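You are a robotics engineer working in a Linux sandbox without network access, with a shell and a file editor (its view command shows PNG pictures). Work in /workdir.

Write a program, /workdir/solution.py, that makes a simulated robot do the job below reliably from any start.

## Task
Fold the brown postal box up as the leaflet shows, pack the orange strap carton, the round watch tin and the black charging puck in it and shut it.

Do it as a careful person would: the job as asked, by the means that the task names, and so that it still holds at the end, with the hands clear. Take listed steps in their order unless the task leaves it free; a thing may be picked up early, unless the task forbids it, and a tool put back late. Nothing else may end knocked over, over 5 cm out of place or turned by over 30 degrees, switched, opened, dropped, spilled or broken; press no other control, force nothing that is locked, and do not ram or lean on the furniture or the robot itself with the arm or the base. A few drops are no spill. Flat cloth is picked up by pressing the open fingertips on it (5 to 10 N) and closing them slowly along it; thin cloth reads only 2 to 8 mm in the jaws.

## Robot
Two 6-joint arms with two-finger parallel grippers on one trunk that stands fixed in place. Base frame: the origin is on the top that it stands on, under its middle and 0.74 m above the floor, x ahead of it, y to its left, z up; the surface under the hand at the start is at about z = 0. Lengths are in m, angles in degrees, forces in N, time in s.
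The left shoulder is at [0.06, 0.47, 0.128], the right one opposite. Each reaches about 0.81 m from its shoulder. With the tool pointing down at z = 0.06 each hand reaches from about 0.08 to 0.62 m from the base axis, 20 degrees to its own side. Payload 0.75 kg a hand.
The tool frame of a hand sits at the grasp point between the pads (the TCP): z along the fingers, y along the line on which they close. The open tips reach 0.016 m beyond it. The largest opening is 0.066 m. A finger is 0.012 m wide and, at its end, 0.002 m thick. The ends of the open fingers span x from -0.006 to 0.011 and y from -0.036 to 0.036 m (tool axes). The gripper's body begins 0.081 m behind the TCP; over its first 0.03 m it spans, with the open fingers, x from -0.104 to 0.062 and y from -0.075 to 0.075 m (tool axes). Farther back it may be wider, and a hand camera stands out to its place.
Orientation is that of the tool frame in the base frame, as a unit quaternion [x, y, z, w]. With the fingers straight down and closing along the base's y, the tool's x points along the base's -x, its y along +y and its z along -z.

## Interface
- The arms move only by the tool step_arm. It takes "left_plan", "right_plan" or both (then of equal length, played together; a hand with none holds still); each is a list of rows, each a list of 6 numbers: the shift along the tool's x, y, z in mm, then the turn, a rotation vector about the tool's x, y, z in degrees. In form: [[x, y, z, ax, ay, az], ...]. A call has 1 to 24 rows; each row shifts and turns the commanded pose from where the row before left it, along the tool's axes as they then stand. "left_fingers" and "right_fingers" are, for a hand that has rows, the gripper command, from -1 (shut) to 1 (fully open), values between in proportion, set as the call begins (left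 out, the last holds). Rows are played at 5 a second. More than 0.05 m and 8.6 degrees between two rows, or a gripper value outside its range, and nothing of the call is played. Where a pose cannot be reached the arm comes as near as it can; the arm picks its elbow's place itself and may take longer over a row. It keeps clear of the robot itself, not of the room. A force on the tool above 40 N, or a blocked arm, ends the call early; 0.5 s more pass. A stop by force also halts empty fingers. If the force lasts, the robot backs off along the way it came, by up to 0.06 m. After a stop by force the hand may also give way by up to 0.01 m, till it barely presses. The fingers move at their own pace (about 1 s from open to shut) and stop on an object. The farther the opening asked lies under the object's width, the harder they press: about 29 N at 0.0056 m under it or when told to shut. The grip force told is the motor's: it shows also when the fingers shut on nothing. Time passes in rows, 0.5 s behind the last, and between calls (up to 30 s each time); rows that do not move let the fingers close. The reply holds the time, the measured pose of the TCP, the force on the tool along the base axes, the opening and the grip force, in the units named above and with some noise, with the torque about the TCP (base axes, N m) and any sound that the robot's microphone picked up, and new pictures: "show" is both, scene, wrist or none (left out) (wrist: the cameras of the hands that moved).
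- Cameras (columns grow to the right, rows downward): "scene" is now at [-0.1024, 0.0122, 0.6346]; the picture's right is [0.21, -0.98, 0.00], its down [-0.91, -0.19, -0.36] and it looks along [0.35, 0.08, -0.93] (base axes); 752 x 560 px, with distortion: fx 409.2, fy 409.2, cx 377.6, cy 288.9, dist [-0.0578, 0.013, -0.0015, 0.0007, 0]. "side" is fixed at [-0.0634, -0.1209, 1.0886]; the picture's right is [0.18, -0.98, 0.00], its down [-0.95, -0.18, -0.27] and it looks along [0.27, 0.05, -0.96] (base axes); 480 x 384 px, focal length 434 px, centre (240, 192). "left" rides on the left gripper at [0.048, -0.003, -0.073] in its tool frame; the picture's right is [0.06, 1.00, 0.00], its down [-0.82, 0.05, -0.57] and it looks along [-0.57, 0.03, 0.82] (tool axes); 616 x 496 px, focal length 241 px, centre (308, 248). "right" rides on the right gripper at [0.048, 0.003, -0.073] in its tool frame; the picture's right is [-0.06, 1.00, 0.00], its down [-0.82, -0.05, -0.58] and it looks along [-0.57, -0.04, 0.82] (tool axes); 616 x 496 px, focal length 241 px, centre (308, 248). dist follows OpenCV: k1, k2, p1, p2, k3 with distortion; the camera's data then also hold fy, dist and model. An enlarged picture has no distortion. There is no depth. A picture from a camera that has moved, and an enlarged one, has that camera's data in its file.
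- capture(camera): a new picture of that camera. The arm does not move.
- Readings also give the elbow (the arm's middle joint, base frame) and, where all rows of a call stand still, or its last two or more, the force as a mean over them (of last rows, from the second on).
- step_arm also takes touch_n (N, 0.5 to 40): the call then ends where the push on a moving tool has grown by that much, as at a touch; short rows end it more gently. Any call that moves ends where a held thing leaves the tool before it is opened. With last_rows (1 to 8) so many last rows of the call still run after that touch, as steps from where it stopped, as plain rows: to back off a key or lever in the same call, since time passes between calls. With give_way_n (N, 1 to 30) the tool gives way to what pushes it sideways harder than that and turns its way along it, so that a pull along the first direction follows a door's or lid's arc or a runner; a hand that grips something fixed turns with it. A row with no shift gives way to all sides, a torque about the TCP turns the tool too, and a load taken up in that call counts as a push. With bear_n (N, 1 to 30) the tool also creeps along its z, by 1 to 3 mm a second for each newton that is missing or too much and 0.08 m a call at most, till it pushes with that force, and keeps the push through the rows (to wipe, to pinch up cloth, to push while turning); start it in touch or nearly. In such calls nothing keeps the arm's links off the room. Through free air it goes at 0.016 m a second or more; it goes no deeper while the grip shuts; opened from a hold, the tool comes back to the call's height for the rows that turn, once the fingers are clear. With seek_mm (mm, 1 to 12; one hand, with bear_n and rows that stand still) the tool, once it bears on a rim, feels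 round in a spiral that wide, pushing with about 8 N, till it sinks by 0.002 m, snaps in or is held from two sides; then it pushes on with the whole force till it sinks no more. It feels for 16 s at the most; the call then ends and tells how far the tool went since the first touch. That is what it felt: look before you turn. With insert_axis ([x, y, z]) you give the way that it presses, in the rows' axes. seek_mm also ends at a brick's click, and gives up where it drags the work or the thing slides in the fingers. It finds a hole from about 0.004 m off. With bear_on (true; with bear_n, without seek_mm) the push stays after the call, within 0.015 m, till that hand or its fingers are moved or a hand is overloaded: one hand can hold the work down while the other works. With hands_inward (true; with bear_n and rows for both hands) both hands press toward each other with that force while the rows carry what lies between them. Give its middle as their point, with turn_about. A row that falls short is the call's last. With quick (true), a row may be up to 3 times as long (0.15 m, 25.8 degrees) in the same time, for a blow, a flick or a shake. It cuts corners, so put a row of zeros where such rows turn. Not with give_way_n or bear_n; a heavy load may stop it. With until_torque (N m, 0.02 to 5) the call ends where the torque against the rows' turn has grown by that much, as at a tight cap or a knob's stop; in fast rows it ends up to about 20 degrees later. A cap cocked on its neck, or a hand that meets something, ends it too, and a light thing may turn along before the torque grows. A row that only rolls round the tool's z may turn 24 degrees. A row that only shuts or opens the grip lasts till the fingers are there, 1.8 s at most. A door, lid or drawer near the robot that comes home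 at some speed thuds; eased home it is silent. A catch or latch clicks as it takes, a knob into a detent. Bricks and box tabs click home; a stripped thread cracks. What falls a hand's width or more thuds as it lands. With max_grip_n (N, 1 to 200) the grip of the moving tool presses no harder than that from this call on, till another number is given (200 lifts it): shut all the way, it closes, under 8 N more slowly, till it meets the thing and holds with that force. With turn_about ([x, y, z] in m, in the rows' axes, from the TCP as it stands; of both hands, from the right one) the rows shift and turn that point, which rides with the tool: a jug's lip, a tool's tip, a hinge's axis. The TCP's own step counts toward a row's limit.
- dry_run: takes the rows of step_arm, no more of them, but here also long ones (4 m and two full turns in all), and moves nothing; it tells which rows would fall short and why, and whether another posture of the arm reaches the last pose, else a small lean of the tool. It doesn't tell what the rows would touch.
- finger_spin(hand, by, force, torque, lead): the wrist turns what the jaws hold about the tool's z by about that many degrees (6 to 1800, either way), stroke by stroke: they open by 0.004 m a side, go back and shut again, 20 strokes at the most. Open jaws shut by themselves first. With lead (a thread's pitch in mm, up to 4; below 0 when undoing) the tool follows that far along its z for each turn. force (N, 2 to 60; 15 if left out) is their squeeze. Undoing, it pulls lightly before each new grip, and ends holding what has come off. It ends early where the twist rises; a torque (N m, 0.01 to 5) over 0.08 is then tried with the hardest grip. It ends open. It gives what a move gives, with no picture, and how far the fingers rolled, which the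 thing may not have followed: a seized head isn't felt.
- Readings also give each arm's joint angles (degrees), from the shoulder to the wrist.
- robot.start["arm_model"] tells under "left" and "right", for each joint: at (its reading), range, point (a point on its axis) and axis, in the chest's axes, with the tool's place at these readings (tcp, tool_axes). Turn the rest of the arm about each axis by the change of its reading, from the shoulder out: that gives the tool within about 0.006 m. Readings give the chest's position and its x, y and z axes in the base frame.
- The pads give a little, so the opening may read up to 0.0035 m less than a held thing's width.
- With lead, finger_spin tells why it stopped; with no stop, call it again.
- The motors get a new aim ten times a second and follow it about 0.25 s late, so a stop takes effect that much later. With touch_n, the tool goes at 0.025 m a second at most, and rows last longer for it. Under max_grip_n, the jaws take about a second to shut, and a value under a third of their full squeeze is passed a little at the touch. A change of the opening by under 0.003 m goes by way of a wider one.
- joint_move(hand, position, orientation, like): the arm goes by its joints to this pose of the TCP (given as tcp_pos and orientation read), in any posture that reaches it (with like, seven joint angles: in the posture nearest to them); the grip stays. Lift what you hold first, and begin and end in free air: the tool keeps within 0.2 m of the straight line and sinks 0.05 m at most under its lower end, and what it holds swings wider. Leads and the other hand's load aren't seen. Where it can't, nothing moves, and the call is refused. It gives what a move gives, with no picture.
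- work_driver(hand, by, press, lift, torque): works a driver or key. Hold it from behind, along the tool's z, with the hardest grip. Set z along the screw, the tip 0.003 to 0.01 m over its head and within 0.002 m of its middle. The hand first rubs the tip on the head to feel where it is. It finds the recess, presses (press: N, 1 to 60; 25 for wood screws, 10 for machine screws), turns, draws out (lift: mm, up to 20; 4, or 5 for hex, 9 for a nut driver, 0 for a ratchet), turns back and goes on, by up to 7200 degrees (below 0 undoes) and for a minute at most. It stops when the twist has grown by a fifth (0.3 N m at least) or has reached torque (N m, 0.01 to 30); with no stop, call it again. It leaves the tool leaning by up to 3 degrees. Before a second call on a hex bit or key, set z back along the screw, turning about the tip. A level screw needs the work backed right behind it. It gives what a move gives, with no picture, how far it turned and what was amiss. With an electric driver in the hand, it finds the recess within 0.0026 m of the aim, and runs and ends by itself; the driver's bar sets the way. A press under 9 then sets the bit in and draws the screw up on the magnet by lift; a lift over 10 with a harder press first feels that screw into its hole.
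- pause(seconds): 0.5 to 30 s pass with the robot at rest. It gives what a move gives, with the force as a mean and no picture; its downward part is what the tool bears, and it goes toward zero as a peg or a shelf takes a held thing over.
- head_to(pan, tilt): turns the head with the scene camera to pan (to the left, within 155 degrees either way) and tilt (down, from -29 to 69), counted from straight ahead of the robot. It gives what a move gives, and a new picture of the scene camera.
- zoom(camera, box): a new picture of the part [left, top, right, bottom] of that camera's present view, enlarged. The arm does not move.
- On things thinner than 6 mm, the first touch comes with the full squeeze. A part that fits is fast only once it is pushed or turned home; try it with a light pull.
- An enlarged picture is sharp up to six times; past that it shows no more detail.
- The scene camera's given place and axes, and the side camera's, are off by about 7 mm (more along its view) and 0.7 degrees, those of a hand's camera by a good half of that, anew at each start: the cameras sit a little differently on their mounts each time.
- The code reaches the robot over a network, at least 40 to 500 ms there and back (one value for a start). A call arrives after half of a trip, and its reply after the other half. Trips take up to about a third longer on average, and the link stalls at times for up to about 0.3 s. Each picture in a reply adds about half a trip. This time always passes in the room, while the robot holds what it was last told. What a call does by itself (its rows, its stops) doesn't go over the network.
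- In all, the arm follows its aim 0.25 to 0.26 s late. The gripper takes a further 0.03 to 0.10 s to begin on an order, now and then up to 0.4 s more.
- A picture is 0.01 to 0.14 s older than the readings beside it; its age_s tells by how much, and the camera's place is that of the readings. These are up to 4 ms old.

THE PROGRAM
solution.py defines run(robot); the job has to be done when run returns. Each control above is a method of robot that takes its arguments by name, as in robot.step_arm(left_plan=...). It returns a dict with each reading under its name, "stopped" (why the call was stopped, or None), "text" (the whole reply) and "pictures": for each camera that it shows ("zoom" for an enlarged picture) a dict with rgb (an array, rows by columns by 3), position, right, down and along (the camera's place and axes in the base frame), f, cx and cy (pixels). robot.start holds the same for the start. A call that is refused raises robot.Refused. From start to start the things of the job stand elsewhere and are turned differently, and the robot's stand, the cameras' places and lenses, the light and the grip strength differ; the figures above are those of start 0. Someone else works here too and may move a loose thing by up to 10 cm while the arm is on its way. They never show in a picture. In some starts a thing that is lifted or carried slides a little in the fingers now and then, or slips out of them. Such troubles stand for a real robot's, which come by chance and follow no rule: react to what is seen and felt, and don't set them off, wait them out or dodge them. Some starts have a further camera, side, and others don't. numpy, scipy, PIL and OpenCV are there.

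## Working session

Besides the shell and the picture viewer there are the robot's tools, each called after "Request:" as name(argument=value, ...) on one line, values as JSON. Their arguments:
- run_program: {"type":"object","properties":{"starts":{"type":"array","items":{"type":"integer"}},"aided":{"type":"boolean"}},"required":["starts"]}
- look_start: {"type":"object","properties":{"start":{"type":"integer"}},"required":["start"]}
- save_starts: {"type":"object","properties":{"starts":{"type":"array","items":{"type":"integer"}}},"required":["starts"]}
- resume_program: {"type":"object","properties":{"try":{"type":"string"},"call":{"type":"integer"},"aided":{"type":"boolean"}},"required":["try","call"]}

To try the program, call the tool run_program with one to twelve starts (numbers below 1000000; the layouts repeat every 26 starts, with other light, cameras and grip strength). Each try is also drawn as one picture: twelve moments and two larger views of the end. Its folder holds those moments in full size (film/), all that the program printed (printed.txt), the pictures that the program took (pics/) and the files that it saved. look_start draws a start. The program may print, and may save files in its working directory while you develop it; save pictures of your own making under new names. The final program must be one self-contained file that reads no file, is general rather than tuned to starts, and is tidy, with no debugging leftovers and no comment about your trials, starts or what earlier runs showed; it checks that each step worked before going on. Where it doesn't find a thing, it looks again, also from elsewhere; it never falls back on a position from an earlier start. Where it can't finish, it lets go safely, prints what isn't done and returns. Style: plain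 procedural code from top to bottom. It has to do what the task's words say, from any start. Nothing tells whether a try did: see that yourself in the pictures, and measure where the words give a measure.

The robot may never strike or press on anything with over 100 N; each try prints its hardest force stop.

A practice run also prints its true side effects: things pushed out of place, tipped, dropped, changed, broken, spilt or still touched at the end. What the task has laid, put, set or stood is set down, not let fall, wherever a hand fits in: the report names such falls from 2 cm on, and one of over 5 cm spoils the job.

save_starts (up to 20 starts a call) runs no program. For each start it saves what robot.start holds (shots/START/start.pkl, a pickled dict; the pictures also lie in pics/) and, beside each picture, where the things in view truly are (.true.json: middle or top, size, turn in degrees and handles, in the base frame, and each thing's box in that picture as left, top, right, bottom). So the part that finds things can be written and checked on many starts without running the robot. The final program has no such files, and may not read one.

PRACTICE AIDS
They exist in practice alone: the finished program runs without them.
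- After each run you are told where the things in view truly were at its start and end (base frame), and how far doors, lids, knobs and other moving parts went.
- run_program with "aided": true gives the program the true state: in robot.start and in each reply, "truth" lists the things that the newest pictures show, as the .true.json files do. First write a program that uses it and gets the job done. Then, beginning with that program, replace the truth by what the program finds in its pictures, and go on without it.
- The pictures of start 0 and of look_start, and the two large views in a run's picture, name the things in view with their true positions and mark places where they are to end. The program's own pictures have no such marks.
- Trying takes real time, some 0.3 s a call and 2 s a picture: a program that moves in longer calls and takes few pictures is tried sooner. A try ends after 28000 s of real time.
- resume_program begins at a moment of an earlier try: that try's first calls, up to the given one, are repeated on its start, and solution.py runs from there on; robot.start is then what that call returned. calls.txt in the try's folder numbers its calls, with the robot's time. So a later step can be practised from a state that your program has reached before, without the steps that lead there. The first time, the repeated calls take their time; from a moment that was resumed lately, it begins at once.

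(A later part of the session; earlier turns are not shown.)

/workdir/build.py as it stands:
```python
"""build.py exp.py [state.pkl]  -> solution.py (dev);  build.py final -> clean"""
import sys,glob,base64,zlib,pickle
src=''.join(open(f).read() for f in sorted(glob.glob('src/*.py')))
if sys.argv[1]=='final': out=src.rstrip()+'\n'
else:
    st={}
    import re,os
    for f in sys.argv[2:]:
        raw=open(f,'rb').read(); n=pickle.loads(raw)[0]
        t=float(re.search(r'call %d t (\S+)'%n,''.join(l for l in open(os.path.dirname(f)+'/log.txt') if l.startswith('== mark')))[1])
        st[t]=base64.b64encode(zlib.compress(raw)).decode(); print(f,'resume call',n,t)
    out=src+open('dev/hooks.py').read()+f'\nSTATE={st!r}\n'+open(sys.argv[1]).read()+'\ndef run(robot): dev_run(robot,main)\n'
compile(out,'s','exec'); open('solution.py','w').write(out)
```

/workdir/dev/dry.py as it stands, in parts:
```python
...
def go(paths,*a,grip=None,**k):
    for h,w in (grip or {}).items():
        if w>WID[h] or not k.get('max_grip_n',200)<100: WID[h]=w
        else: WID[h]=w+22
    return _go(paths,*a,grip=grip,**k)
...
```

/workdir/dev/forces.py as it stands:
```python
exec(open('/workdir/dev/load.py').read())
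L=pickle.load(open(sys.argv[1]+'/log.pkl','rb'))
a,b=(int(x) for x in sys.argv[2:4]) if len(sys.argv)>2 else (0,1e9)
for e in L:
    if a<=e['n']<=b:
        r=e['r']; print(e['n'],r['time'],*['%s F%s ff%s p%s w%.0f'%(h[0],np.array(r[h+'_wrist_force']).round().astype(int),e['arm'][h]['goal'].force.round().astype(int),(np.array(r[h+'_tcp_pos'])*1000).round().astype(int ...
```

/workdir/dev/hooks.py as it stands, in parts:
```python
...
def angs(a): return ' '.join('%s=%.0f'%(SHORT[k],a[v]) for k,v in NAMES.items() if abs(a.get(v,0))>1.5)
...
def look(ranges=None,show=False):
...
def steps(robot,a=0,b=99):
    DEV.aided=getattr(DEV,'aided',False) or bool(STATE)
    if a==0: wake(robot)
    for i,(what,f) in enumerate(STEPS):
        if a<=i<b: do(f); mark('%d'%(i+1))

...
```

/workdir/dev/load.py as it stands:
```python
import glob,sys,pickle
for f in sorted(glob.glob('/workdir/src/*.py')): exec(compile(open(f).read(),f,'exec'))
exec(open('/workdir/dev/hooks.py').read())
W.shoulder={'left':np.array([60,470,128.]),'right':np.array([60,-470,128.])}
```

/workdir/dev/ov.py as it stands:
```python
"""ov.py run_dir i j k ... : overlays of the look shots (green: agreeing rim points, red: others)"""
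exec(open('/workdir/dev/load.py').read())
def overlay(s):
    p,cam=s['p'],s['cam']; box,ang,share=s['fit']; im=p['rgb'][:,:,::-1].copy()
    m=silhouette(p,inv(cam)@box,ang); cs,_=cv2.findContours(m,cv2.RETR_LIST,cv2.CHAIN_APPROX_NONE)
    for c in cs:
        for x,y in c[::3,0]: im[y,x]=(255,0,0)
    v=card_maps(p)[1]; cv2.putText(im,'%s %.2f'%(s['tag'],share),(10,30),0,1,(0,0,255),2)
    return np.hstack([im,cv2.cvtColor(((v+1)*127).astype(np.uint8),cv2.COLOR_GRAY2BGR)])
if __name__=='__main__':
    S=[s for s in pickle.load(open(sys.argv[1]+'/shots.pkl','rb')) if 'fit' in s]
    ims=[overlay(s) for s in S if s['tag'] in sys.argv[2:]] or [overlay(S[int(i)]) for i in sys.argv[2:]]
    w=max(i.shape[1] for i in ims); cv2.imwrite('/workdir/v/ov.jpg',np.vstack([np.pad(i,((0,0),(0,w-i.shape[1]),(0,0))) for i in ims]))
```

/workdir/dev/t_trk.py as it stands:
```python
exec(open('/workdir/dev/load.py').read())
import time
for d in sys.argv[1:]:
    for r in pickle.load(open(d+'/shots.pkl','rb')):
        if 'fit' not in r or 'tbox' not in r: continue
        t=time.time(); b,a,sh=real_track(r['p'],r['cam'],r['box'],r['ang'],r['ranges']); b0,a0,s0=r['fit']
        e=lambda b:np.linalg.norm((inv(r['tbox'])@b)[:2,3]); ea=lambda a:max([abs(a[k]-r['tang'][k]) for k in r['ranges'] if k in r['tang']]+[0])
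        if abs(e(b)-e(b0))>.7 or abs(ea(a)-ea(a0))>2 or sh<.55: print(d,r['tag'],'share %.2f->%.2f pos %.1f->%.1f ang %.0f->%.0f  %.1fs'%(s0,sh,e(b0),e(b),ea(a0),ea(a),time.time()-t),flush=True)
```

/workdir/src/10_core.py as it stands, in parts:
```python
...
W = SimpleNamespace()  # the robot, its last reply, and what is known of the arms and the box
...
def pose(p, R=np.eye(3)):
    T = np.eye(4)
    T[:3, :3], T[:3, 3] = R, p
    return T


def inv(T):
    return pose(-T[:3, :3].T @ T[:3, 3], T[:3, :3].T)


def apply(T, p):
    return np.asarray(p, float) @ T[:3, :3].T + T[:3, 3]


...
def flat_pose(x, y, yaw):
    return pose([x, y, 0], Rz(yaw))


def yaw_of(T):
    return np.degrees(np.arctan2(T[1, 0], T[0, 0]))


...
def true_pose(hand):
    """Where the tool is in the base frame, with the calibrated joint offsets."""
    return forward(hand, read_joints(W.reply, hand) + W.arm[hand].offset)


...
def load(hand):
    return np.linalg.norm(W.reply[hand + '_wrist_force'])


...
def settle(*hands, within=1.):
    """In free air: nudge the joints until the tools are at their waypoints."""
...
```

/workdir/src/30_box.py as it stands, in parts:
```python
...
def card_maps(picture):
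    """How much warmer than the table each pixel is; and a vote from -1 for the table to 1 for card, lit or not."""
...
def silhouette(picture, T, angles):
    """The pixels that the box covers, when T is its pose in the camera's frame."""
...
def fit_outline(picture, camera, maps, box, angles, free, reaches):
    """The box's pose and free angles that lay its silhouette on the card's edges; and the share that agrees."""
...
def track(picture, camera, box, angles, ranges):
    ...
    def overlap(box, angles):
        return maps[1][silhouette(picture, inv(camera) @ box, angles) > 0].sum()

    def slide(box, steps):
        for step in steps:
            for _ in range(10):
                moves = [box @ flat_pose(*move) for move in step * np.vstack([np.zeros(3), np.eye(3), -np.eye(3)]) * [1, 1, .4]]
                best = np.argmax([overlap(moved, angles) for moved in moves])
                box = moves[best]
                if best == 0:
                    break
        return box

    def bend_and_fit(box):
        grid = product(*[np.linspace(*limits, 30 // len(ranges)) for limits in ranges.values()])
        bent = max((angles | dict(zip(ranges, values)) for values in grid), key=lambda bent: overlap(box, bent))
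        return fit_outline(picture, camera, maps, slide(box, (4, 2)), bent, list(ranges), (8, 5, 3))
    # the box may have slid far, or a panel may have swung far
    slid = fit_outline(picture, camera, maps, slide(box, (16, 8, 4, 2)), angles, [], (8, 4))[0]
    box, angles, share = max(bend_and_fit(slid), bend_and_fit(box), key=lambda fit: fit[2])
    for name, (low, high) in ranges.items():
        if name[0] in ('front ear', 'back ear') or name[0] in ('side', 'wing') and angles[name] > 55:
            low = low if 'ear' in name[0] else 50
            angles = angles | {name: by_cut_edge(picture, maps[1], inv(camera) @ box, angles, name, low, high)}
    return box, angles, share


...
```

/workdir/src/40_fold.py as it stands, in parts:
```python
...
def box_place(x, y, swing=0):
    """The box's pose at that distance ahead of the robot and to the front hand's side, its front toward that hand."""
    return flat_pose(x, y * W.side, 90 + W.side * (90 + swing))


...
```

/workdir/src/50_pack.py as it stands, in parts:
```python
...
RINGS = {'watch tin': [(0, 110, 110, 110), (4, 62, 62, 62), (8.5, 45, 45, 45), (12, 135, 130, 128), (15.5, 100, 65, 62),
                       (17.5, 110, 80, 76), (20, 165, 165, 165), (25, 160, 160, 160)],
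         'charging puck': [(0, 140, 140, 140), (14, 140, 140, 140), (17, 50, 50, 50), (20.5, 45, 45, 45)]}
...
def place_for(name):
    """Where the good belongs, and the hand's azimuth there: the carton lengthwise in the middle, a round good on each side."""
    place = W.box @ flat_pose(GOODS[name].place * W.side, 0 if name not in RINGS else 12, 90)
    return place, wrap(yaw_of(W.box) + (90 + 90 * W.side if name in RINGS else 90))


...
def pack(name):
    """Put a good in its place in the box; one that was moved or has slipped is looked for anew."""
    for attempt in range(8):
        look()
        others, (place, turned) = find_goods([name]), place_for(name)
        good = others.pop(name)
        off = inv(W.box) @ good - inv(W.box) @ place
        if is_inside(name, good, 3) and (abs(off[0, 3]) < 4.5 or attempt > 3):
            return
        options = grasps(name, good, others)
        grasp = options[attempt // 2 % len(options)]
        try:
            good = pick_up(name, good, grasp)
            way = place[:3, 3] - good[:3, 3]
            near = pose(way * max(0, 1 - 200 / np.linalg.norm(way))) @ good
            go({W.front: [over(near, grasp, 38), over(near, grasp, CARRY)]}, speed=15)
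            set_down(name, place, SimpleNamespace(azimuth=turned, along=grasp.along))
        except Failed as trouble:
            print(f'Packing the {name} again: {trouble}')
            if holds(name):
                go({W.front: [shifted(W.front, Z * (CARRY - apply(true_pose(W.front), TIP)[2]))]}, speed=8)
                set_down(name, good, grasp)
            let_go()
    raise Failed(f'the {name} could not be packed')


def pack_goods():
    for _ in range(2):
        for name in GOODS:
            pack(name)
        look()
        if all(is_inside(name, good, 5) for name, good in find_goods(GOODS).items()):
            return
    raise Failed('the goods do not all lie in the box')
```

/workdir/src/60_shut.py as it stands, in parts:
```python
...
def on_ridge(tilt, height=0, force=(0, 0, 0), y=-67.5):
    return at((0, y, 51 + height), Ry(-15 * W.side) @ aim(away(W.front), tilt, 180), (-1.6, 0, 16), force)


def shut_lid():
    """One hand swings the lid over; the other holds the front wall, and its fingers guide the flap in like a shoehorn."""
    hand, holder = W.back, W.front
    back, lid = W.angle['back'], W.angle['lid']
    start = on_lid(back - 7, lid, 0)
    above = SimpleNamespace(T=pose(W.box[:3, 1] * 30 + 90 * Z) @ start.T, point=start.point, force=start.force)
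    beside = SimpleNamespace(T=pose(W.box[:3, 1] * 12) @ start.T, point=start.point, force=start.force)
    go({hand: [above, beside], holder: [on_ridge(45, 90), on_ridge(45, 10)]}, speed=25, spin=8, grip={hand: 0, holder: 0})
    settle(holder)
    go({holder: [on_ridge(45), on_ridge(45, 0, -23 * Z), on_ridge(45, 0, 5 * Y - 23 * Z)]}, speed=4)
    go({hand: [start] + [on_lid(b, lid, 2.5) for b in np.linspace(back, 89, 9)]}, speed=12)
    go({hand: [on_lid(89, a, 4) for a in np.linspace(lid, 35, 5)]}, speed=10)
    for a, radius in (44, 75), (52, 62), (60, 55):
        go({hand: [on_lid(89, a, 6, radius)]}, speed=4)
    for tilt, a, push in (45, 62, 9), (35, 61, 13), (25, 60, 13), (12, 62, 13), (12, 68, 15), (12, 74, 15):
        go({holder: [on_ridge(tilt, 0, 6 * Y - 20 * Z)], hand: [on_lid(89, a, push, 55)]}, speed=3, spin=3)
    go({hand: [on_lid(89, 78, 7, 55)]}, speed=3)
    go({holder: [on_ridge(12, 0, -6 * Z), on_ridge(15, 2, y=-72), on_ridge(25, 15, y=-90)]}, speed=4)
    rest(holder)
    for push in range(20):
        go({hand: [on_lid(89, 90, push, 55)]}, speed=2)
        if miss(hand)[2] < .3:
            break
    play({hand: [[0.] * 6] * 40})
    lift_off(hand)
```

```bash
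cd /workdir; python3 dev/forces.py runs/063_start57 474 496; sed -n 1345,1353p runs/063_start57/solution.py; echo; python3 dev/forces.py runs/063_start56 480 504 | tail -19; python3 dev/ov.py runs/063_start57 -2 -1
```

```text
474 1003.8 l F[-2 -1  2] ff[0 0 0] p[247 402 245] w52 r F[0 1 0] ff[0 0 0] p[ 238 -406  244] w30 
475 1009.0 l F[2 0 4] ff[0 0 0] p[154  89  62] w0 r F[ 2 -1  4] ff[0 0 0] p[ 137 -230   34] w0 
476 1010.2 l F[-5  6  1] ff[0 0 0] p[154  89  61] w0 r F[ 2 -2  4] ff[0 0 0] p[ 136 -230   34] w0 
477 1011.4 l F[-1 -1 -3] ff[0 0 0] p[155  87  63] w0 r F[ 2 -1  5] ff[0 0 0] p[ 136 -230   34] w0 
478 1012.6 l F[ 3 -6 -1] ff[0 0 0] p[156  89  63] w0 r F[ 2 -1  4] ff[0 0 0] p[ 136 -230   34] w0 
479 1013.8 l F[ 3 -5 -2] ff[0 0 0] p[154  89  63] w0 r F[ 2 -1  3] ff[0 0 0] p[ 136 -230   34] w0 
480 1017.0 l F[ 0  1 13] ff[  0  -5 -23] p[153  90  50] w0 r F[2 0 3] ff[0 0 0] p[ 136 -230   33] w0 
481 1022.2 l F[ 1  1 14] ff[  0  -5 -23] p[153  90  50] w0 r F[-2 -8 -2] ff[0 2 0] p[154 -73 142] w0 
482 1024.8 l F[ 1  0 13] ff[  0  -5 -23] p[153  90  50] w0 r F[-2 -8  3] ff[ 0  3 -2] p[154 -25 126] w0 
483 1026.4 l F[ 0  0 14] ff[  0  -5 -23] p[153  90  50] w0 r F[0 0 6] ff[ 0  4 -4] p[153 -22 108] w0 
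484 1027.5 l F[ 1  0 14] ff[  0  -5 -23] p[153  90  50] w0 r F[-2 -6  4] ff[ 0  4 -5] p[153 -19  99] w0 
485 1028.7 l F[ 0  1 14] ff[  0  -5 -23] p[153  90  50] w0 r F[0 2 7] ff[ 0  3 -5] p[152 -18  89] w0 
486 1029.7 l F[ 0  2 11] ff[  0  -6 -20] p[153  90  50] w0 r F[-1 -3  6] ff[ 0  4 -8] p[152 -18  86] w0 
487 1031.1 l F[-2  4 11] ff[  0  -6 -20] p[157  86  53] w0 r F[ 0 -1  9] ff[  0   6 -11] p[152 -19  88] w0 
488 1032.5 l F[-2  9 14] ff[  0  -6 -20] p[160  82  55] w0 r F[ 1 -2  7] ff[  0   7 -11] p[152 -20  89] w0 
489 1034.1 l F[-2  8 12] ff[  0  -6 -20] p[162  77  54] w0 r F[-2 -7  8] ff[  0   6 -11] p[152 -20  88] w0 
490 1035.1 l F[-1  7 10] ff[  0  -6 -20] p[162  77  54] w0 r F[ -3 -16  18] ff[  0   6 -14] p[152 -18  85] w0 
491 1036.1 l F[-1  8 12] ff[  0  -6 -20] p[162  78  54] w0 r F[ -4 -21  23] ff[  0   4 -14] p[152 -17  85] w0 
492 1037.2 l F[-1  4  2] ff[  0  -6 -20] p[163  79  54] w0 r F[ 0 -2  0] ff[ 0  2 -7] p[151 -17  86] w0 stopped in row 3 (right hand): the force on the to
493 1038.8 l F[-2  3 -4] ff[0 0 0] p[164  77  58] w12 r F[-1 -2 -5] ff[0 0 0] p[152 -16  90] w0 
494 1040.6 l F[ 0  0 -5] ff[0 0 0] p[170  80  92] w12 r F[-2  0 -5] ff[0 0 0] p[158 -29 122] w0 
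495 1045.5 l F[ 4 -4  2] ff[0 0 0] p[247 403 248] w12 r F[-2  1 -4] ff[0 0 0] p[ 238 -405  247] w0 
    go({hand: [start] + [on_lid(b, lid, 2.5) for b in np.linspace(back, 89, 9)]}, speed=12)
    go({hand: [on_lid(89, a, 4) for a in np.linspace(lid, 35, 5)]}, speed=10)
    for a, radius in (44, 75), (52, 62), (60, 55):
        go({hand: [on_lid(89, a, 6, radius)]}, speed=4)
    for tilt, a, push in (45, 62, 9), (35, 61, 13), (25, 60, 13), (12, 62, 13), (12, 68, 15), (12, 74, 15):
        go({holder: [on_ridge(tilt, 0, 6 * Y - 20 * Z)], hand: [on_lid(89, a, push, 55)]}, speed=3, spin=3)
    go({hand: [on_lid(89, 78, 7, 55)]}, speed=3)
    go({holder: [on_ridge(12, 0, -6 * Z), on_ridge(15, 2, y=-72), on_ridge(25, 15, y=-90)]}, speed=4)
    rest(holder)

485 1060.3 l F[-4  5  2] ff[0 0 0] p[164  93  75] w0 r F[ 1 -1  3] ff[0 0 0] p[ 151 -224   47] w0 
486 1063.6 l F[ 0  1 17] ff[  0  -5 -23] p[166  93  67] w0 r F[ 0 -3  3] ff[0 0 0] p[ 150 -225   47] w0 
487 1068.9 l F[ 0  0 16] ff[  0  -5 -23] p[165  93  67] w0 r F[-1 -8 -1] ff[0 2 0] p[157 -69 156] w0 
488 1071.5 l F[ 1  1 18] ff[  0  -5 -23] p[165  93  67] w0 r F[-2 -7  2] ff[ 0  3 -2] p[157 -21 141] w0 
489 1073.2 l F[ 0  1 17] ff[  0  -5 -23] p[165  93  67] w0 r F[ 1 -1  4] ff[ 0  4 -4] p[156 -18 124] w0 
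490 1074.4 l F[ 0  1 16] ff[  0  -5 -23] p[165  93  67] w0 r F[-2 -7  3] ff[ 0  4 -5] p[157 -14 113] w0 
491 1075.7 l F[ 1  1 17] ff[  0  -5 -23] p[165  93  67] w0 r F[0 1 7] ff[ 0  3 -5] p[156 -14 103] w0 
492 1076.7 l F[-2  1 14] ff[  0  -6 -20] p[165  92  67] w0 r F[ 0 -2  6] ff[ 0  4 -8] p[157 -14 100] w0 
493 1078.2 l F[-2  2 14] ff[  0  -6 -20] p[162  89  68] w0 r F[1 0 8] ff[  0   6 -11] p[157 -15 100] w0 
494 1079.8 l F[-2  5 14] ff[  0  -6 -20] p[159  86  69] w0 r F[-2 -3  6] ff[  0   7 -11] p[157 -16 102] w0 
495 1081.5 l F[-2  6 14] ff[  0  -6 -20] p[157  82  69] w0 r F[ 1 -3  9] ff[  0   6 -11] p[157 -15 100] w0 
496 1082.6 l F[-2  6 15] ff[  0  -6 -20] p[157  82  69] w0 r F[-1 -4 10] ff[  0   6 -14] p[157 -13  94] w0 
497 1083.6 l F[-1  5 14] ff[  0  -6 -20] p[157  82  69] w0 r F[-1 -4  8] ff[  0   4 -14] p[157 -14  84] w0 
498 1084.8 l F[-2  6 15] ff[  0  -6 -20] p[157  82  69] w0 r F[ -1 -10   7] ff[ 0  2 -7] p[158 -12  85] w0 
499 1088.3 l F[ 4 -7 -1] ff[0 0 0] p[158 107  83] w0 r F[-2 -5  3] ff[ 0  2 -7] p[158 -12  83] w0 
500 1093.1 l F[ 3 -3  2] ff[0 0 0] p[228 389 244] w0 r F[-2 -5  4] ff[ 0  2 -7] p[158 -11  83] w0 
502 1095.8 l F[ 1 -1  2] ff[0 0 0] p[228 390 242] w0 r F[ 0 -1  5] ff[0 0 0] p[159  -7  76] w0 
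503 1101.3 l F[1 1 2] ff[0 0 0] p[228 390 242] w0 r F[ 0 -2  4] ff[0 0 0] p[158  -7  76] w0 
504 1105.1 l F[0 0 1] ff[0 0 0] p[228 390 242] w0 r F[ 1 -1  3] ff[0 0 0] p[158  -7  75] w0 
```

View /workdir/v/ov.jpg

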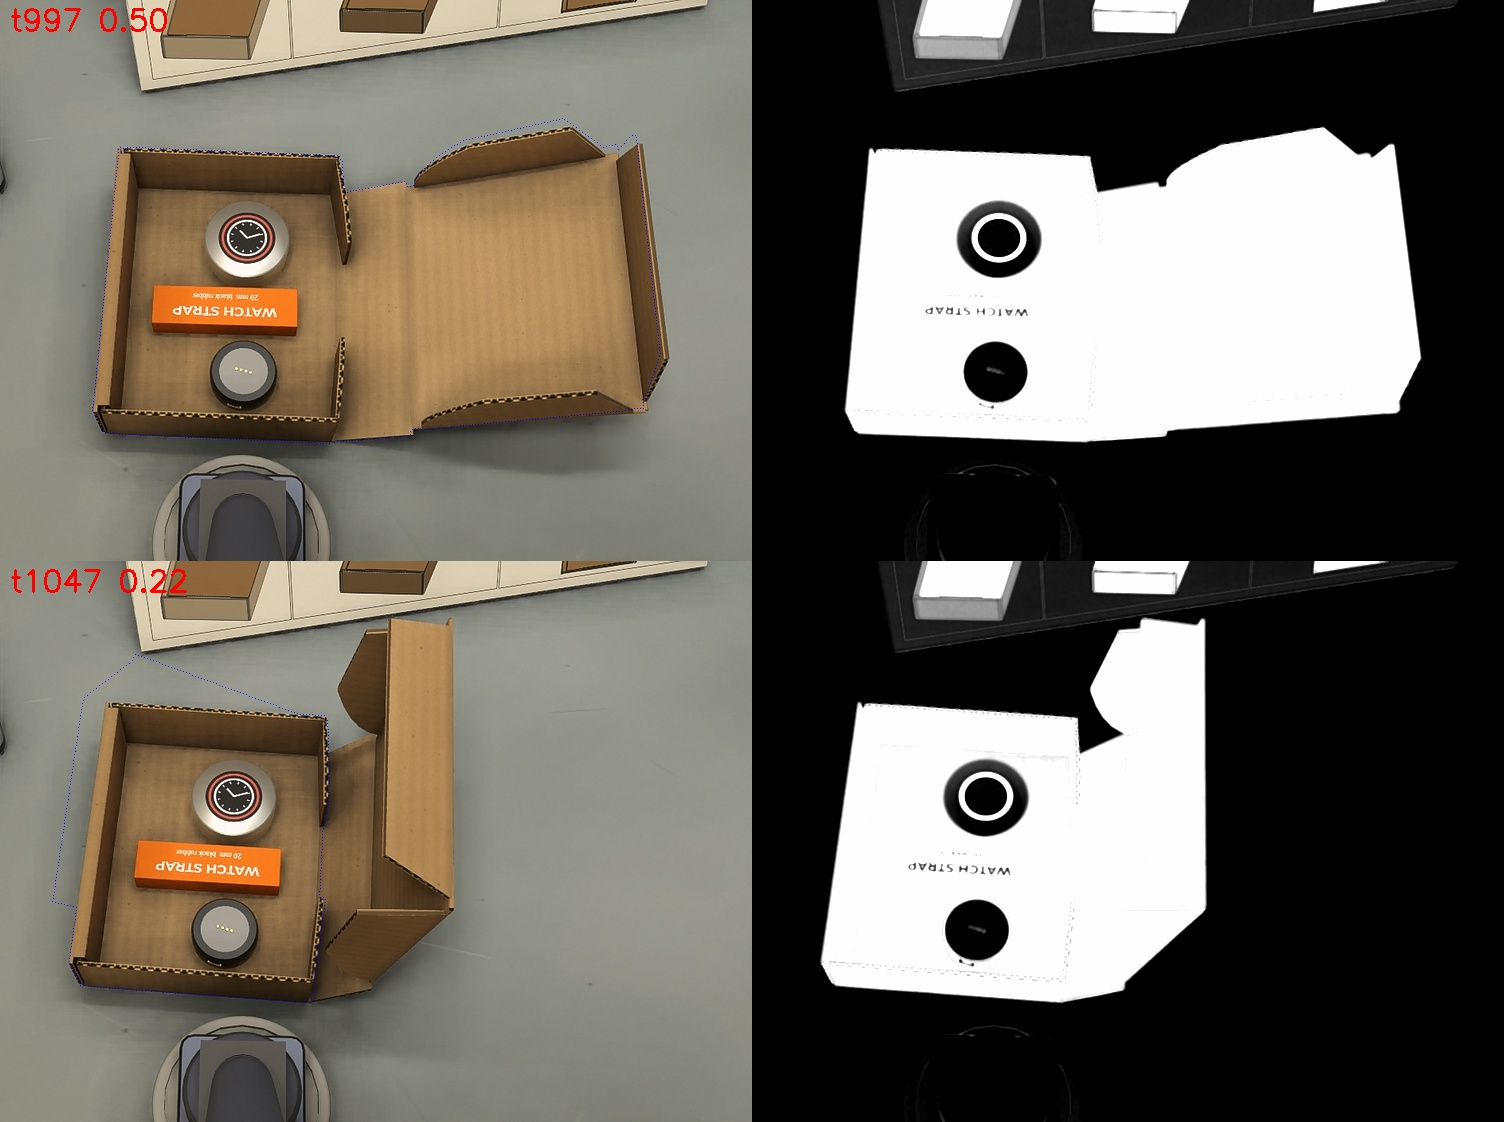

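```bash
cd /workdir; cat > dev/t_fin.py <<'E'
exec(open('/workdir/dev/load.py').read())
S=[s for s in pickle.load(open('runs/063_start57/shots.pkl','rb')) if 'fit' in s]
r=S[-1]; p,cam,box,ang=r['p'],r['cam'],r['box'],r['ang']; maps=card_maps(p)
ov=lambda box,a: maps[1][silhouette(p,inv(cam)@box,a)>0].sum()
print(angs(ang)); print('fit',angs(r['fit'][1]),ov(r['fit'][0],r['fit'][1]))
g=sorted([(ov(box,ang|dict(back=b,lid=l)),b,l) for b in np.linspace(20,90,15) for l in np.linspace(0,93,15)])[::-1]; print(np.array(g[:5]))
tb=flat_pose(160,21,177); print('true',ov(tb,ang|dict(back=79,lid=32)), ov(box,ang|dict(back=79,lid=32)))
b,a,s=fit_outline(p,cam,maps,tb,ang|dict(back=79,lid=32),['back','lid'],(8,5,3)); print(b[:2,3],yaw_of(b),angs(a),s)
for d in ['063_start57','063_start60','061_start48']:
    S=[s for s in pickle.load(open('runs/%s/shots.pkl'%d,'rb')) if 'fit' in s]
    for r in S[-10:-1:2]:
        p,cam=r['p'],r['cam']; box,ang,s0=r['fit']; maps=card_maps(p)
        b,a,s=fit_outline(p,cam,maps,box,ang,['back','lid','flap'],(8,5,3)); D=inv(box)@b
        print(d,r['tag'],'%.2f -> %.2f'%(s0,s),D[:2,3],'%.1f'%yaw_of(D),*['%s %.1f->%.1f'%(k,ang[k],a[k]) for k in ('back','lid','flap')],'true %.1f %.1f'%(r['tang']['back'],r['tang']['lid']) if 'tang' in r else '')
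E
python3 dev/t_fin.py
```

```text
L=89 R=89 Lf=89 Rf=89 Lb=86 Rb=85 F=90 T=90 I=90 B=26 lid=3 flap=69 Lw=89 Rw=91
fit L=89 R=89 Lf=89 Rf=89 Lb=86 Rb=85 F=90 T=90 I=90 B=95 lid=56 flap=69 Lw=89 Rw=91 42273.785
[[81583.     35.     53.1]
 [81344.1    40.     46.5]
 [81017.8    45.     39.9]
 [80917.4    30.     59.8]
 [80739.2    65.     13.3]]
true 42691.98 44998.42
[155.3  22.6] 177.33131179078336 L=89 R=89 Lf=89 Rf=89 Lb=86 Rb=85 F=90 T=90 I=90 B=52 lid=32 flap=69 Lw=89 Rw=91 0.39263803680981596
063_start57 t834 0.85 -> 0.82 [-0.1  0. ] 0.1 back 28.7->29.1 lid 1.0->0.4 flap -11.6->-12.5 
063_start57 t890 0.78 -> 0.78 [-0. -0.] -0.0 back 25.8->25.7 lid 2.7->2.8 flap 69.1->69.0 
063_start57 t929 0.80 -> 0.76 [-0.  -0.1] 0.1 back 25.8->25.6 lid 2.7->2.5 flap 69.1->69.1 
063_start57 t962 0.56 -> 0.81 [-0.2 -0.3] 0.6 back 25.8->21.6 lid 2.7->2.3 flap 69.1->68.9 
063_start57 t997 0.50 -> 0.79 [-0.2 -0.3] 0.6 back 25.8->21.0 lid 2.7->2.9 flap 69.1->68.7 
063_start60 t1044 0.80 -> 0.79 [0. 0.] 0.0 back 34.1->35.0 lid 0.7->-0.4 flap -5.5->-5.5 
063_start60 t1104 0.75 -> 0.75 [ 0. -0.] -0.0 back 28.0->27.8 lid 2.3->2.7 flap 68.5->68.1 
063_start60 t1141 0.74 -> 0.75 [ 0. -0.] 0.0 back 28.0->27.7 lid 2.3->2.9 flap 68.5->68.1 
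063_start60 t1178 0.76 -> 0.75 [ 0.  -0.2] 0.1 back 28.0->27.7 lid 2.3->2.1 flap 68.5->68.3 
063_start60 t1215 0.59 -> 0.75 [-0.1 -0. ] 0.3 back 28.0->26.9 lid 2.3->1.4 flap 68.5->68.8 
061_start48 t942 0.75 -> 0.75 [-0.  0.] -0.0 back 28.4->28.2 lid 1.1->1.3 flap 69.7->69.6 true 29.6 0.3
061_start48 t979 0.72 -> 0.72 [ 0.  -0.2] 0.1 back 28.4->28.1 lid 1.1->0.8 flap 69.7->69.9 true 29.4 0.2
061_start48 t1017 0.65 -> 0.74 [ 0.1 -0.3] 0.3 back 28.4->27.6 lid 1.1->0.6 flap 69.7->69.7 true 28.5 0.1
061_start48 t1035 0.63 -> 0.72 [ 0.  -0.3] 0.3 back 28.4->26.9 lid 1.1->1.3 flap 69.7->69.6 true 28.5 0.1
061_start48 t1067 0.58 -> 0.72 [-0.  -0.4] 0.4 back 28.4->26.6 lid 1.1->0.6 flap 69.7->69.4 true 27.9 -0.4
```

```bash
cd /workdir; cat > dev/shut.py <<'E'
exec(open('/workdir/dev/load.py').read())
for d in sys.argv[1:]:
    try: n,S=pickle.load(open(d+'/state_9.pkl','rb'))
    except Exception: continue
    vars(W).update(S); L=[e for e in pickle.load(open(d+'/log.pkl','rb')) if e['n']>n]
    k=[i for i,e in enumerate(L) if abs(np.linalg.norm(e['arm'][W.back]['goal'].force)-15)<.1][0]; o=[]
    for e in L[k-5:k-4]+L[k-1:k+3]:
        W.reply=e['r']; h=apply(inv(W.box)@true_pose(W.front),(-1.6,0,16)); g=e['arm'][W.back]['goal']; m=W.box[:3,:3].T@(apply(true_pose(W.back),g.point)-apply(g.T,g.point))
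        o.append('h%.1f,%.1f m%.0f F%.0f'%(h[1],h[2],m[2],np.linalg.norm(e['r'][W.back+'_wrist_force'])))
    print(d[5:],'x%.0f fl%.0f'%(W.box[0,3],W.angle['flap']),' | '.join(o))
E
python3 dev/shut.py runs/061_start* runs/063_start*
```

```text
061_start28 x153 fl69 h-67.3,52.2 m1 F6 | h-67.3,51.5 m-1 F9 | h-67.2,51.5 m-5 F9 | h-67.7,51.6 m-4 F13 | h-68.3,51.5 m-0 F21
061_start29 x155 fl70 h-66.8,51.7 m0 F6 | h-67.2,51.3 m-1 F11 | h-67.1,51.2 m-8 F5 | h-67.8,51.4 m-4 F17 | h-67.9,51.4 m0 F23
061_start38 x151 fl69 h-66.9,51.8 m1 F8 | h-67.3,51.6 m-1 F9 | h-67.2,51.6 m-2 F10 | h-67.6,51.6 m-3 F11 | h-67.9,51.2 m0 F17
061_start43 x153 fl70 h-67.5,51.8 m-0 F7 | h-66.6,51.1 m-3 F8 | h-66.5,49.6 m-7 F10 | h-66.5,49.5 m-2 F23 | h-67.0,49.6 m1 F28
061_start44 x154 fl68 h-67.2,52.8 m0 F7 | h-67.5,51.4 m-3 F9 | h-67.4,51.4 m-8 F5 | h-68.0,51.4 m-6 F10 | h-68.3,51.5 m-2 F16
061_start46 x157 fl69 h-68.0,51.8 m-0 F6 | h-67.1,51.3 m-2 F10 | h-67.1,51.3 m-8 F6 | h-68.2,51.1 m-3 F18 | h-68.4,51.1 m1 F23
061_start47 x157 fl68 h-68.5,51.2 m0 F6 | h-68.6,50.7 m-1 F9 | h-68.7,50.7 m-1 F12 | h-68.7,50.7 m-8 F6 | h-68.7,50.7 m-4 F11
061_start48 x158 fl70 h-67.0,51.8 m-0 F6 | h-68.4,51.2 m-2 F10 | h-68.0,51.1 m-2 F10 | h-68.4,51.1 m-3 F16 | h-68.8,51.3 m0 F23
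061_start49 x152 fl68 h-67.1,52.6 m-0 F7 | h-67.4,51.6 m-2 F10 | h-67.3,51.6 m-7 F5 | h-68.1,51.5 m-6 F10 | h-68.1,51.5 m-2 F13
061_start50 x153 fl69 h-68.1,51.7 m0 F7 | h-68.1,51.5 m-2 F10 | h-68.2,51.5 m-8 F5 | h-69.1,51.2 m-5 F15 | h-69.2,51.2 m-1 F20
061_start51 x152 fl69 h-68.0,52.8 m-0 F3 | h-68.1,52.0 m-2 F9 | h-68.0,52.0 m-7 F5 | h-68.0,52.0 m-7 F8 | h-68.2,52.0 m-4 F11
063_start52 x153 fl70 h-67.0,52.3 m0 F6 | h-67.1,51.5 m-2 F9 | h-67.2,51.6 m-6 F6 | h-68.1,51.4 m-3 F18 | h-68.8,51.5 m1 F22
063_start53 x150 fl70 h-67.0,51.8 m-1 F6 | h-67.3,51.3 m-1 F9 | h-67.3,51.3 m-7 F7 | h-67.9,51.3 m-4 F19 | h-68.1,51.2 m0 F22
063_start56 x153 fl69 h-67.0,52.2 m-0 F7 | h-67.3,51.1 m-1 F9 | h-67.4,51.1 m-3 F11 | h-67.4,51.1 m-7 F9 | h-67.5,51.1 m-3 F12
063_start57 x153 fl69 h-69.2,48.6 m-0 F7 | h-69.8,45.8 m-0 F11 | h-70.0,45.7 m2 F24 | h-70.7,45.8 m7 F31 | h-71.6,45.8 m12 F2
063_start58 x153 fl69 h-66.7,53.1 m0 F7 | h-67.1,51.9 m-1 F9 | h-67.0,51.9 m-8 F5 | h-67.4,51.9 m-7 F8 | h-67.6,51.9 m-2 F12
063_start59 x152 fl70 h-68.0,52.5 m-0 F6 | h-67.3,51.2 m-2 F9 | h-67.6,51.2 m-4 F9 | h-67.6,51.2 m-6 F12 | h-68.5,51.2 m-2 F13
063_start60 x153 fl68 h-67.7,52.8 m-0 F6 | h-68.5,51.6 m-4 F9 | h-68.0,51.6 m-8 F5 | h-67.9,51.6 m-8 F9 | h-68.1,51.6 m-4 F12
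063_start61 x154 fl69 h-66.9,52.3 m-0 F6 | h-67.8,51.6 m-3 F9 | h-67.7,51.6 m-10 F6 | h-68.3,51.6 m-7 F12 | h-68.3,51.6 m-3 F18
063_start62 x154 fl69 h-67.1,53.0 m-0 F7 | h-68.1,51.2 m-1 F9 | h-68.1,51.2 m-7 F6 | h-68.5,51.2 m-5 F11 | h-68.9,51.1 m-1 F13
063_start63 x154 fl69 h-67.2,52.2 m1 F6 | h-67.9,51.4 m-1 F10 | h-67.9,51.4 m-5 F9 | h-67.8,51.4 m-8 F5 | h-68.0,51.4 m-5 F12
063_start65 x152 fl70 h-67.4,52.4 m0 F7 | h-68.2,50.9 m-3 F10 | h-68.2,50.9 m-4 F11 | h-68.2,50.9 m-8 F11 | h-68.8,50.9 m-4 F14
063_start66 x156 fl69 h-67.3,52.3 m-1 F5 | h-67.2,51.3 m-2 F9 | h-67.1,51.3 m-6 F5 | h-67.4,51.3 m-7 F11 | h-68.1,51.5 m-2 F17
```

```bash
cd /workdir; sed -n '791p;857p' runs/063_start60/solution.py; python3 dev/forces.py runs/063_start52 93 97; grep -B4 -A5 'STOP call 96' runs/063_start52/log.txt | grep LOOK | cut -c1-100;  python3 dev/forces.py runs/063_start58 75 79; grep -B4 -A5 'STOP call 78' runs/063_start58/log.txt | grep LOOK| cut -c1-100; python3 dev/forces.py runs/063_start60 345 357 | sed 's/ l F.*w[0-9]* r / /'; grep -B3 -A8 'again' runs/063_start63/log.txt | cut -c1-200
```

```text
            go({hand: [finger(hand, target, 0, pull[hand] - 18 * Z)] for hand in HANDS}, speed=7, spin=2)
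        go({hand: [tip(inside, top, lean, opening(hand), press + push * X)]}, spin=2, max_grip_n=squeeze, wait=wait)
94 181.7 l F[-1 -1  4] ff[0 0 0] p[147  63  34] w50 r F[0 1 3] ff[0 0 0] p[ 131 -217   30] w50 
95 184.2 l F[ 0  1 13] ff[  0   0 -18] p[147  63  22] w50 r F[ 0  1 18] ff[  0   0 -18] p[ 131 -217   18] w50 
96 185.9 l F[ 2 -2  3] ff[  6  -1 -18] p[165  59  23] w50 r F[4 3 0] ff[  6  -1 -18] p[ 154 -222   18] w50 stopped in row 6 (left hand): the force on the too
97 187.6 l F[ 1  0 -6] ff[0 0 0] p[163  59  27] w50 r F[ 0  0 -3] ff[0 0 0] p[ 153 -220   22] w50 
LOOK t149 133,-78,176 mv 6,-3,-3 sh 0.69 L=27 
LOOK t176 135,-73,176 mv -1,-5,1 sh 0.71 L=81 
LOOK t194 156,-78,178 mv 32,-3,1 sh 0.75  
LOOK t214 185,-82,177 mv 3,0,0 sh 0.78  
76 149.2 l F[ 0 -2  4] ff[0 0 0] p[131 218  33] w50 r F[0 1 3] ff[0 0 0] p[148 -65  32] w50 
77 151.7 l F[ 0  0 17] ff[  0   0 -18] p[130 218  20] w50 r F[ 1  4 16] ff[  0   0 -18] p[148 -66  21] w50 
78 153.3 l F[ 3 -1  3] ff[  6   1 -18] p[138 220  20] w52 r F[4 4 2] ff[  6   1 -18] p[154 -65  21] w50 stopped in row 5 (left hand): the force on the too
79 155.0 l F[ 0  0 -5] ff[0 0 0] p[138 219  22] w52 r F[ 1  0 -6] ff[0 0 0] p[153 -64  26] w50 
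LOOK t116 134,77,4 mv -6,-3,3 sh 0.71 R=29 
LOOK t144 137,75,3 mv 3,-2,-0 sh 0.71 R=80 
LOOK t162 144,77,3 mv -45,-3,-0 sh 0.72  
LOOK t183 185,82,3 mv -3,0,-0 sh 0.78  
345 756.1 F[ 1 -3 24] ff[  0   5 -21] p[ 163 -263   17] w46 
346 757.2 F[ 0 -4 24] ff[  0   5 -21] p[ 163 -263   17] w46 
347 758.3 F[ 2 -2 25] ff[  0   5 -21] p[ 163 -263   17] w46 
348 759.5 F[-1 -4 26] ff[  0   5 -21] p[ 163 -263   17] w46 
349 760.6 F[ 1 -4 28] ff[  0   5 -21] p[ 163 -264   17] w45 
350 761.7 F[ 1 -6 30] ff[  0   5 -21] p[ 163 -265   16] w43 
351 763.5 F[ 0 -9 29] ff[  0   5 -19] p[ 163 -266   16] w41 
352 764.6 F[-2 -6 30] ff[  0   5 -18] p[ 163 -266   16] w41 
353 765.7 F[ 0 -6 27] ff[  0   5 -16] p[ 163 -266   16] w41 
354 766.8 F[ 0 -7 28] ff[  0   5 -16] p[ 163 -266   16] w41 
355 768.0 F[ -2 -11  36] ff[  0   5 -15] p[ 163 -266   16] w41 
356 768.9 F[0 1 1] ff[  0   5 -11] p[ 163 -264   18] w53 stopped in row 2 (right hand): the force on the to
357 770.6 F[ 0  1 -4] ff[0 0 0] p[ 163 -265   18] w53 
LOOK t394 194,-86,179 mv -0,9,0 sh 0.81 I=22 
> pry_up right inner 0 1 call 164
   STOP call 174 t 421.1 stopped in row 5 (right hand): the held thing left the tool; the commanded pose is now the pry_up:857 < g:1637 < lift_edge:1421
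Letting go to try again: the arm was stopped in row 5 (right hand): the held thing left the tool; the commanded pose is now the measured one
> let_go call 174
LOOK t432 197,-93,181 mv -3,7,2 sh 0.79 I=34 
> raise_front call 180
LOOK t482 196,-95,181 mv 1,2,0 sh 0.76 F=43 
== mark 4 call 204 t 484.9
> curl_top call 204
LOOK t523 196,-102,181 mv -1,8,0 sh 0.76 F=16 T=54 
> roll_in call 221
```

```bash
cd /workdir; python3 - <<'E'
p='src/30_box.py'; s=open(p).read()
old=s[s.index("    def slide(box, steps):"):s.index("    for name, (low, high) in ranges.items():")]
new='''    def climb(box, angles, free, steps):
        """Shift and turn the box and bend the free panels, while the overlap grows."""
        moves = [(flat_pose(*shift), {}) for shift in np.vstack([np.zeros(3), np.eye(3), -np.eye(3)]) * [1, 1, .4]]
        for step in steps:
            shifts = [flat_pose(*shift) for shift in step * np.vstack([np.zeros(3), np.eye(3), -np.eye(3)]) * [1, 1, .4]]
            for _ in range(10):
                bends = [{name: np.clip(angles[name] + step * way, *ranges[name]) for name, way in zip(free, ways)}
                         for ways in product((-1, 0, 1), repeat=len(free))]
                moves = [(box @ shift, angles) for shift in shifts] + [(box, angles | bent) for bent in bends]
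                best = np.argmax([overlap(*move) for move in moves])
                box, angles = moves[best]
                if best == 0:
                    break
        return box, angles

    def bend_and_fit(box):
        grid = product(*[np.linspace(*limits, 30 // len(ranges)) for limits in ranges.values()])
        bent = max((angles | dict(zip(ranges, values)) for values in grid), key=lambda bent: overlap(box, bent))
        return fit_outline(picture, camera, maps, *climb(box, bent, list(ranges), (4, 2)), list(ranges), (8, 5, 3))
    # the box may have slid far, or a panel may have swung far
    slid = fit_outline(picture, camera, maps, *climb(box, angles, [], (16, 8, 4, 2)), [], (8, 4))[0]
    box, angles, share = max(bend_and_fit(slid), bend_and_fit(box), key=lambda fit: fit[2])
'''.replace("        moves = [(flat_pose(*shift), {}) for shift in np.vstack([np.zeros(3), np.eye(3), -np.eye(3)]) * [1, 1, .4]]\n","")
s=s.replace(old,new)
open(p,'w').write(s)
E
cat > dev/t_fin.py <<'E'
exec(open('/workdir/dev/load.py').read())
import time
S=[s for s in pickle.load(open('runs/063_start57/shots.pkl','rb')) if 'fit' in s]
r=S[-1]; p,cam,box,ang=r['p'],r['cam'],r['box'],r['ang']; maps=card_maps(p)
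for rg in (r['ranges'],dict(r['ranges'],flap=(60,90))):
    t=time.time(); b,a,s=real_track(p,cam,box,ang,rg); print(b[:2,3],yaw_of(b),angs(a),s,time.time()-t)
r['fit']=(b,a,s); __name__='x'; exec(open('dev/ov.py').read().split('\n',2)[2]); cv2.imwrite('v/ov.jpg',overlay(r)[:,:752])
E
python3 dev/t_fin.py
```

```text
[155.3  22.6] 177.3244362777752 L=89 R=89 Lf=89 Rf=89 Lb=86 Rb=85 F=90 T=90 I=90 B=48 lid=32 flap=69 Lw=89 Rw=91 0.8269230769230769 1.3578298091888428
[155.3  22.6] 177.28855412745312 L=89 R=89 Lf=89 Rf=89 Lb=86 Rb=85 F=90 T=90 I=90 B=48 lid=33 flap=68 Lw=89 Rw=91 0.8603491271820449 3.426243543624878
```

```bash
cd /workdir; python3 - <<'E'
p='src/50_pack.py'; s=open(p).read()
s=s.replace("0 if name not in RINGS else 12, 90)","5 if name in RINGS else 0, 90)")
s=s.replace("""        look()
        others, (place""","""        look({'back': (10, 45)})
        others, (place""")
s=s.replace("""        look()
        if all(is_inside""","""        look({'back': (10, 45)})
        if all(is_inside""")
open(p,'w').write(s)
p='src/60_shut.py'; s=open(p).read()
old=s[s.index("    above = SimpleNamespace"):s.index("    go({hand: [start] +")]
new='''    above, behind, beside = (SimpleNamespace(T=pose(W.box[:3, 1] * y + z * Z) @ start.T, point=start.point, force=start.force)
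                             for y, z in ((42, 95), (30, 25), (12, 0)))
    go({hand: [above], holder: [on_ridge(45, 90), on_ridge(45, 10)]}, speed=25, spin=8, grip={hand: 0, holder: 0})
    settle(holder)
    go({holder: [on_ridge(45), on_ridge(45, 0, -23 * Z), on_ridge(45, 0, 5 * Y - 23 * Z)]}, speed=4)
    go({hand: [behind, beside]})
'''
s=s.replace(old,new)
open(p,'w').write(s)
p='src/40_fold.py'; s=open(p).read()
s=s.replace("-18 * Z","-16 * Z").replace("- 18 * Z","- 16 * Z")
open(p,'w').write(s)
E
grep -n '16 \* Z' src/40_fold.py; cat > exp.py <<'E'
def main(robot):
    for b in (18,26,32):
        W.angle['back']=b; W.box=box_place(153,8); shut_lid()
E
python3 dev/dry.py runs/063_start57/state_9.pkl | grep -v 'sing' | cut -c1-150; python3 dev/t_trk.py runs/061_start48 runs/061_start44 runs/061_start43 runs/061_start50 runs/061_start28 runs/061_start29 runs/061_start46
```

```text
58:        go({hand: [finger(hand, W.box), finger(hand, W.box, 0, -16 * Z)] for hand in HANDS}, speed=5)
63:            go({hand: [finger(hand, target, 0, pull[hand] - 16 * Z)] for hand in HANDS}, speed=7, spin=2)
68:        go({hand: [finger(hand, target, 0, -16 * Z), finger(hand, target, 6)] for hand in HANDS}, speed=7)
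r shut_lid:29 < g:147 < main:3 {'base': 21} [41, -14, 157, 73, 43, -105]
r shut_lid:30 < g:147 < main:3 {'card': 3} [63, -6, 125, 53, 36, -61]
time 184.40000000000003
runs/061_start48 t1134 share 0.15->0.82 pos 6.6->1.3 ang 18->1  1.4s
runs/061_start43 t1128 share 0.53->0.53 pos 1.4->1.4 ang 0->0  0.3s
runs/061_start43 t1170 share 0.52->0.53 pos 1.2->1.1 ang 0->0  0.3s
```

```bash
cd /workdir; cat > exp.py <<'E'
def main(robot):
    steps(robot,8,9)
    W.box=W.box@flat_pose(0,10,0)
    steps(robot,9)
E
python3 build.py exp.py runs/063_start57/state_8.pkl
```

```text
runs/063_start57/state_8.pkl resume call 406 890.1
```

Request:
resume_program(try="063_start57", call=406, aided=true)

```text
start 57: the program ran to its end; ended at 1124 s after 187 calls; force stops 1, the hardest at 40 N; side effects: none; picture: runs/064_start57/film.png
truly, at the start (base frame, m): brown postal box middle [0.157, -0.07, 0.002], turned -170.0 degrees; orange strap carton middle [0.264, 0.309, 0.013], turned -156.0 degrees; brown postal box inside top [0.158, -0.071, 0.003], turned -170.0 degrees; round watch tin middle [0.291, 0.238, 0.014], turned -159.0 degrees; black charging puck middle [0.238, 0.376, 0.013], turned -159.0 degrees; brown postal box left front ear middle [0.25, 0.045, 0.002], turned to -0.0 degrees (shut 90.0, open 0.0); brown postal box left side middle [0.267, -0.051, 0.002], turned to 0.0 degrees (shut 90.0, open 0.0); postal box leaflet middle [0.442, -0.115, 0.133], turned -75.0 degrees; brown postal box front wall middle [0.141, 0.025, 0.002], turned to -0.0 degrees (shut 90.0, open 0.0); brown postal box left back ear middle [0.282, -0.145, 0.002], turned to 0.0 degrees (shut 90.0, open 0.0); brown postal box wall top middle [0.137, 0.052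, 0.002], turned to -0.0 degrees (shut 90.0, open 0.0); brown postal box inner wall middle [0.132, 0.078, 0.002], turned to 0.0 degrees (shut 90.0, open 0.0); brown postal box back wall middle [0.173, -0.164, 0.002], turned to -0.0 degrees (shut 90.0, open 0.0); goods tray middle [0.264, 0.309, 0.006], turned -159.0 degrees; brown postal box left lid wing middle [0.288, -0.24, 0.002], turned to 0.0 degrees (shut 90.0, open 0.0); brown postal box right front ear middle [0.032, 0.008, 0.002], turned to -0.0 degrees (shut 90.0, open 0.0)
truly, at the end (base frame, m): brown postal box middle [0.161, 0.019, 0.002], turned 177.0 degrees; orange strap carton middle [0.155, 0.018, 0.012], turned 88.0 degrees; brown postal box inside top [0.161, 0.017, 0.003], turned 177.0 degrees; round watch tin middle [0.201, 0.012, 0.013], turned -106.0 degrees; black charging puck middle [0.114, 0.014, 0.012], turned -106.0 degrees; goods tray middle [0.264, 0.309, 0.006], turned -159.0 degrees; brown postal box wall top middle [0.164, 0.087, 0.05], turned to 87.7 degrees (shut 90.0, open 0.0); brown postal box left front ear middle [0.221, 0.084, 0.026], turned to 89.6 degrees (shut 90.0, open 0.0); brown postal box front wall middle [0.164, 0.09, 0.026], turned to 89.4 degrees (shut 90.0, open 0.0); postal box leaflet middle [0.458, -0.112, 0.133], turned -79.0 degrees; brown postal box inner wall middle [0.164, 0.083, 0.026], turned to 91.4 degrees (shut 90.0, open 0.0); brown postal box lid flap middle [0.164, 0.079, 0.023], turned to 86.2 degrees (shut 90.0, open 0.0); brown postal box right front ear middle [0.107, 0.09, 0.026], turned to 89.6 degrees (shut 90.0, open 0.0); brown postal box left back ear middle [0.218, -0.052, 0.026], turned to 89.5 degrees (shut 90.0, open 0.0);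 brown postal box back wall middle [0.158, -0.053, 0.026], turned to 89.1 degrees (shut 90.0, open 0.0); brown postal box right back ear middle [0.098, -0.047, 0.026], turned to 89.5 degrees (shut 90.0, open 0.0)
truly, parts that move: brown postal box left front ear turns from 90 (shut) to 0 (open) degrees: -0 at the start, -7.4 to 146.8 on the way, 89.6 at the end; brown postal box left side turns from 90 (shut) to 0 (open) degrees: 0 at the start, 0 to 139.8 on the way, 89.6 at the end; brown postal box front wall turns from 90 (shut) to 0 (open) degrees: -0 at the start, -0.3 to 91.1 on the way, 89.4 at the end; brown postal box left back ear turns from 90 (shut) to 0 (open) degrees: 0 at the start, -7.6 to 147.1 on the way, 89.5 at the end; brown postal box wall top turns from 90 (shut) to 0 (open) degrees: -0 at the start, -0.4 to 91.1 on the way, 87.7 at the end; brown postal box inner wall turns from 90 (shut) to 0 (open) degrees: 0 at the start, -0.5 to 105.9 on the way, 91.4 at the end; brown postal box back wall turns from 90 (shut) to 0 (open) degrees: -0 at the start, -3.1 to 90.7 on the way, 89.1 at the end; brown postal box left lid wing turns from 90 (shut) to 0 (open) degrees: 0 at the start, 0 to 152.6 on the way, 90.3 at the end
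== mark 10 call 593 t 1124.2
```

```bash
cd /workdir; cut -c1-190 runs/064_start57/log.txt
```

```text
> pack strap carton call 406
LOOK t890 152,11,180 mv 0,0,0 sh 0.79 B=26 | err 0,0,0.0 | true T=85 I=94 B=28 lid=0 
  locate strap carton 0.98 254 308 25
LOOK t923 152,10,180 mv -0,0,-0 sh 0.81 B=25 | err -0,0,-0.0 | true T=85 I=94 B=28 lid=-0 
> pack watch tin call 439
LOOK t923 152,10,180 mv 0,0,0 sh 0.81 B=25 | err -0,0,-0.0 | true T=85 I=94 B=28 lid=-0 
  locate watch tin 0.87 283 237 0
LOOK t964 152,12,180 mv 0,-2,0 sh 0.79 B=25 | err 0,0,0.3 | true T=85 I=94 B=27 lid=-0 
> pack charging puck call 477
LOOK t964 152,12,180 mv -0,-0,-0 sh 0.82 B=25 | err 0,0,0.3 | true T=85 I=94 B=27 lid=-0 
  locate charging puck 0.95 228 374 0
LOOK t1008 152,12,180 mv 0,0,-0 sh 0.81 B=25 | err 0,0,0.3 | true T=85 I=94 B=27 lid=-0 
LOOK t1008 152,12,180 mv 0,-0,0 sh 0.82 B=25 | err 0,0,0.3 | true T=85 I=94 B=27 lid=-0 
== mark 9 call 526 t 1015.9
> carry_box 20 call 526
> shut_lid call 526
   STOP call 543 t 1050.1 stopped in row 3 (right hand): the force on the tool passed its limit at 40 N (the reading shut_lid:1356 < g:1642 < step:1465
Letting go to try again: the arm was stopped in row 3 (right hand): the force on the tool passed its limit at 40 N (the readings are from after the stop); the commanded pose is now the measu
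> let_go call 543
LOOK t1060 155,17,178 mv -3,-14,-2 sh 0.82 B=48 lid=32 | err -0,-0,0.2 | true T=87 lid=31 
> carry_box 20 call 556
> shut_lid call 556
LOOK t1120 155,18,178 mv 0,-1,0 sh 0.83 B=90 lid=87 | err -0,0,0.3 | true Lb=90 Rb=90 B=89 flap=86 
== mark 10 call 593 t 1124.2
```

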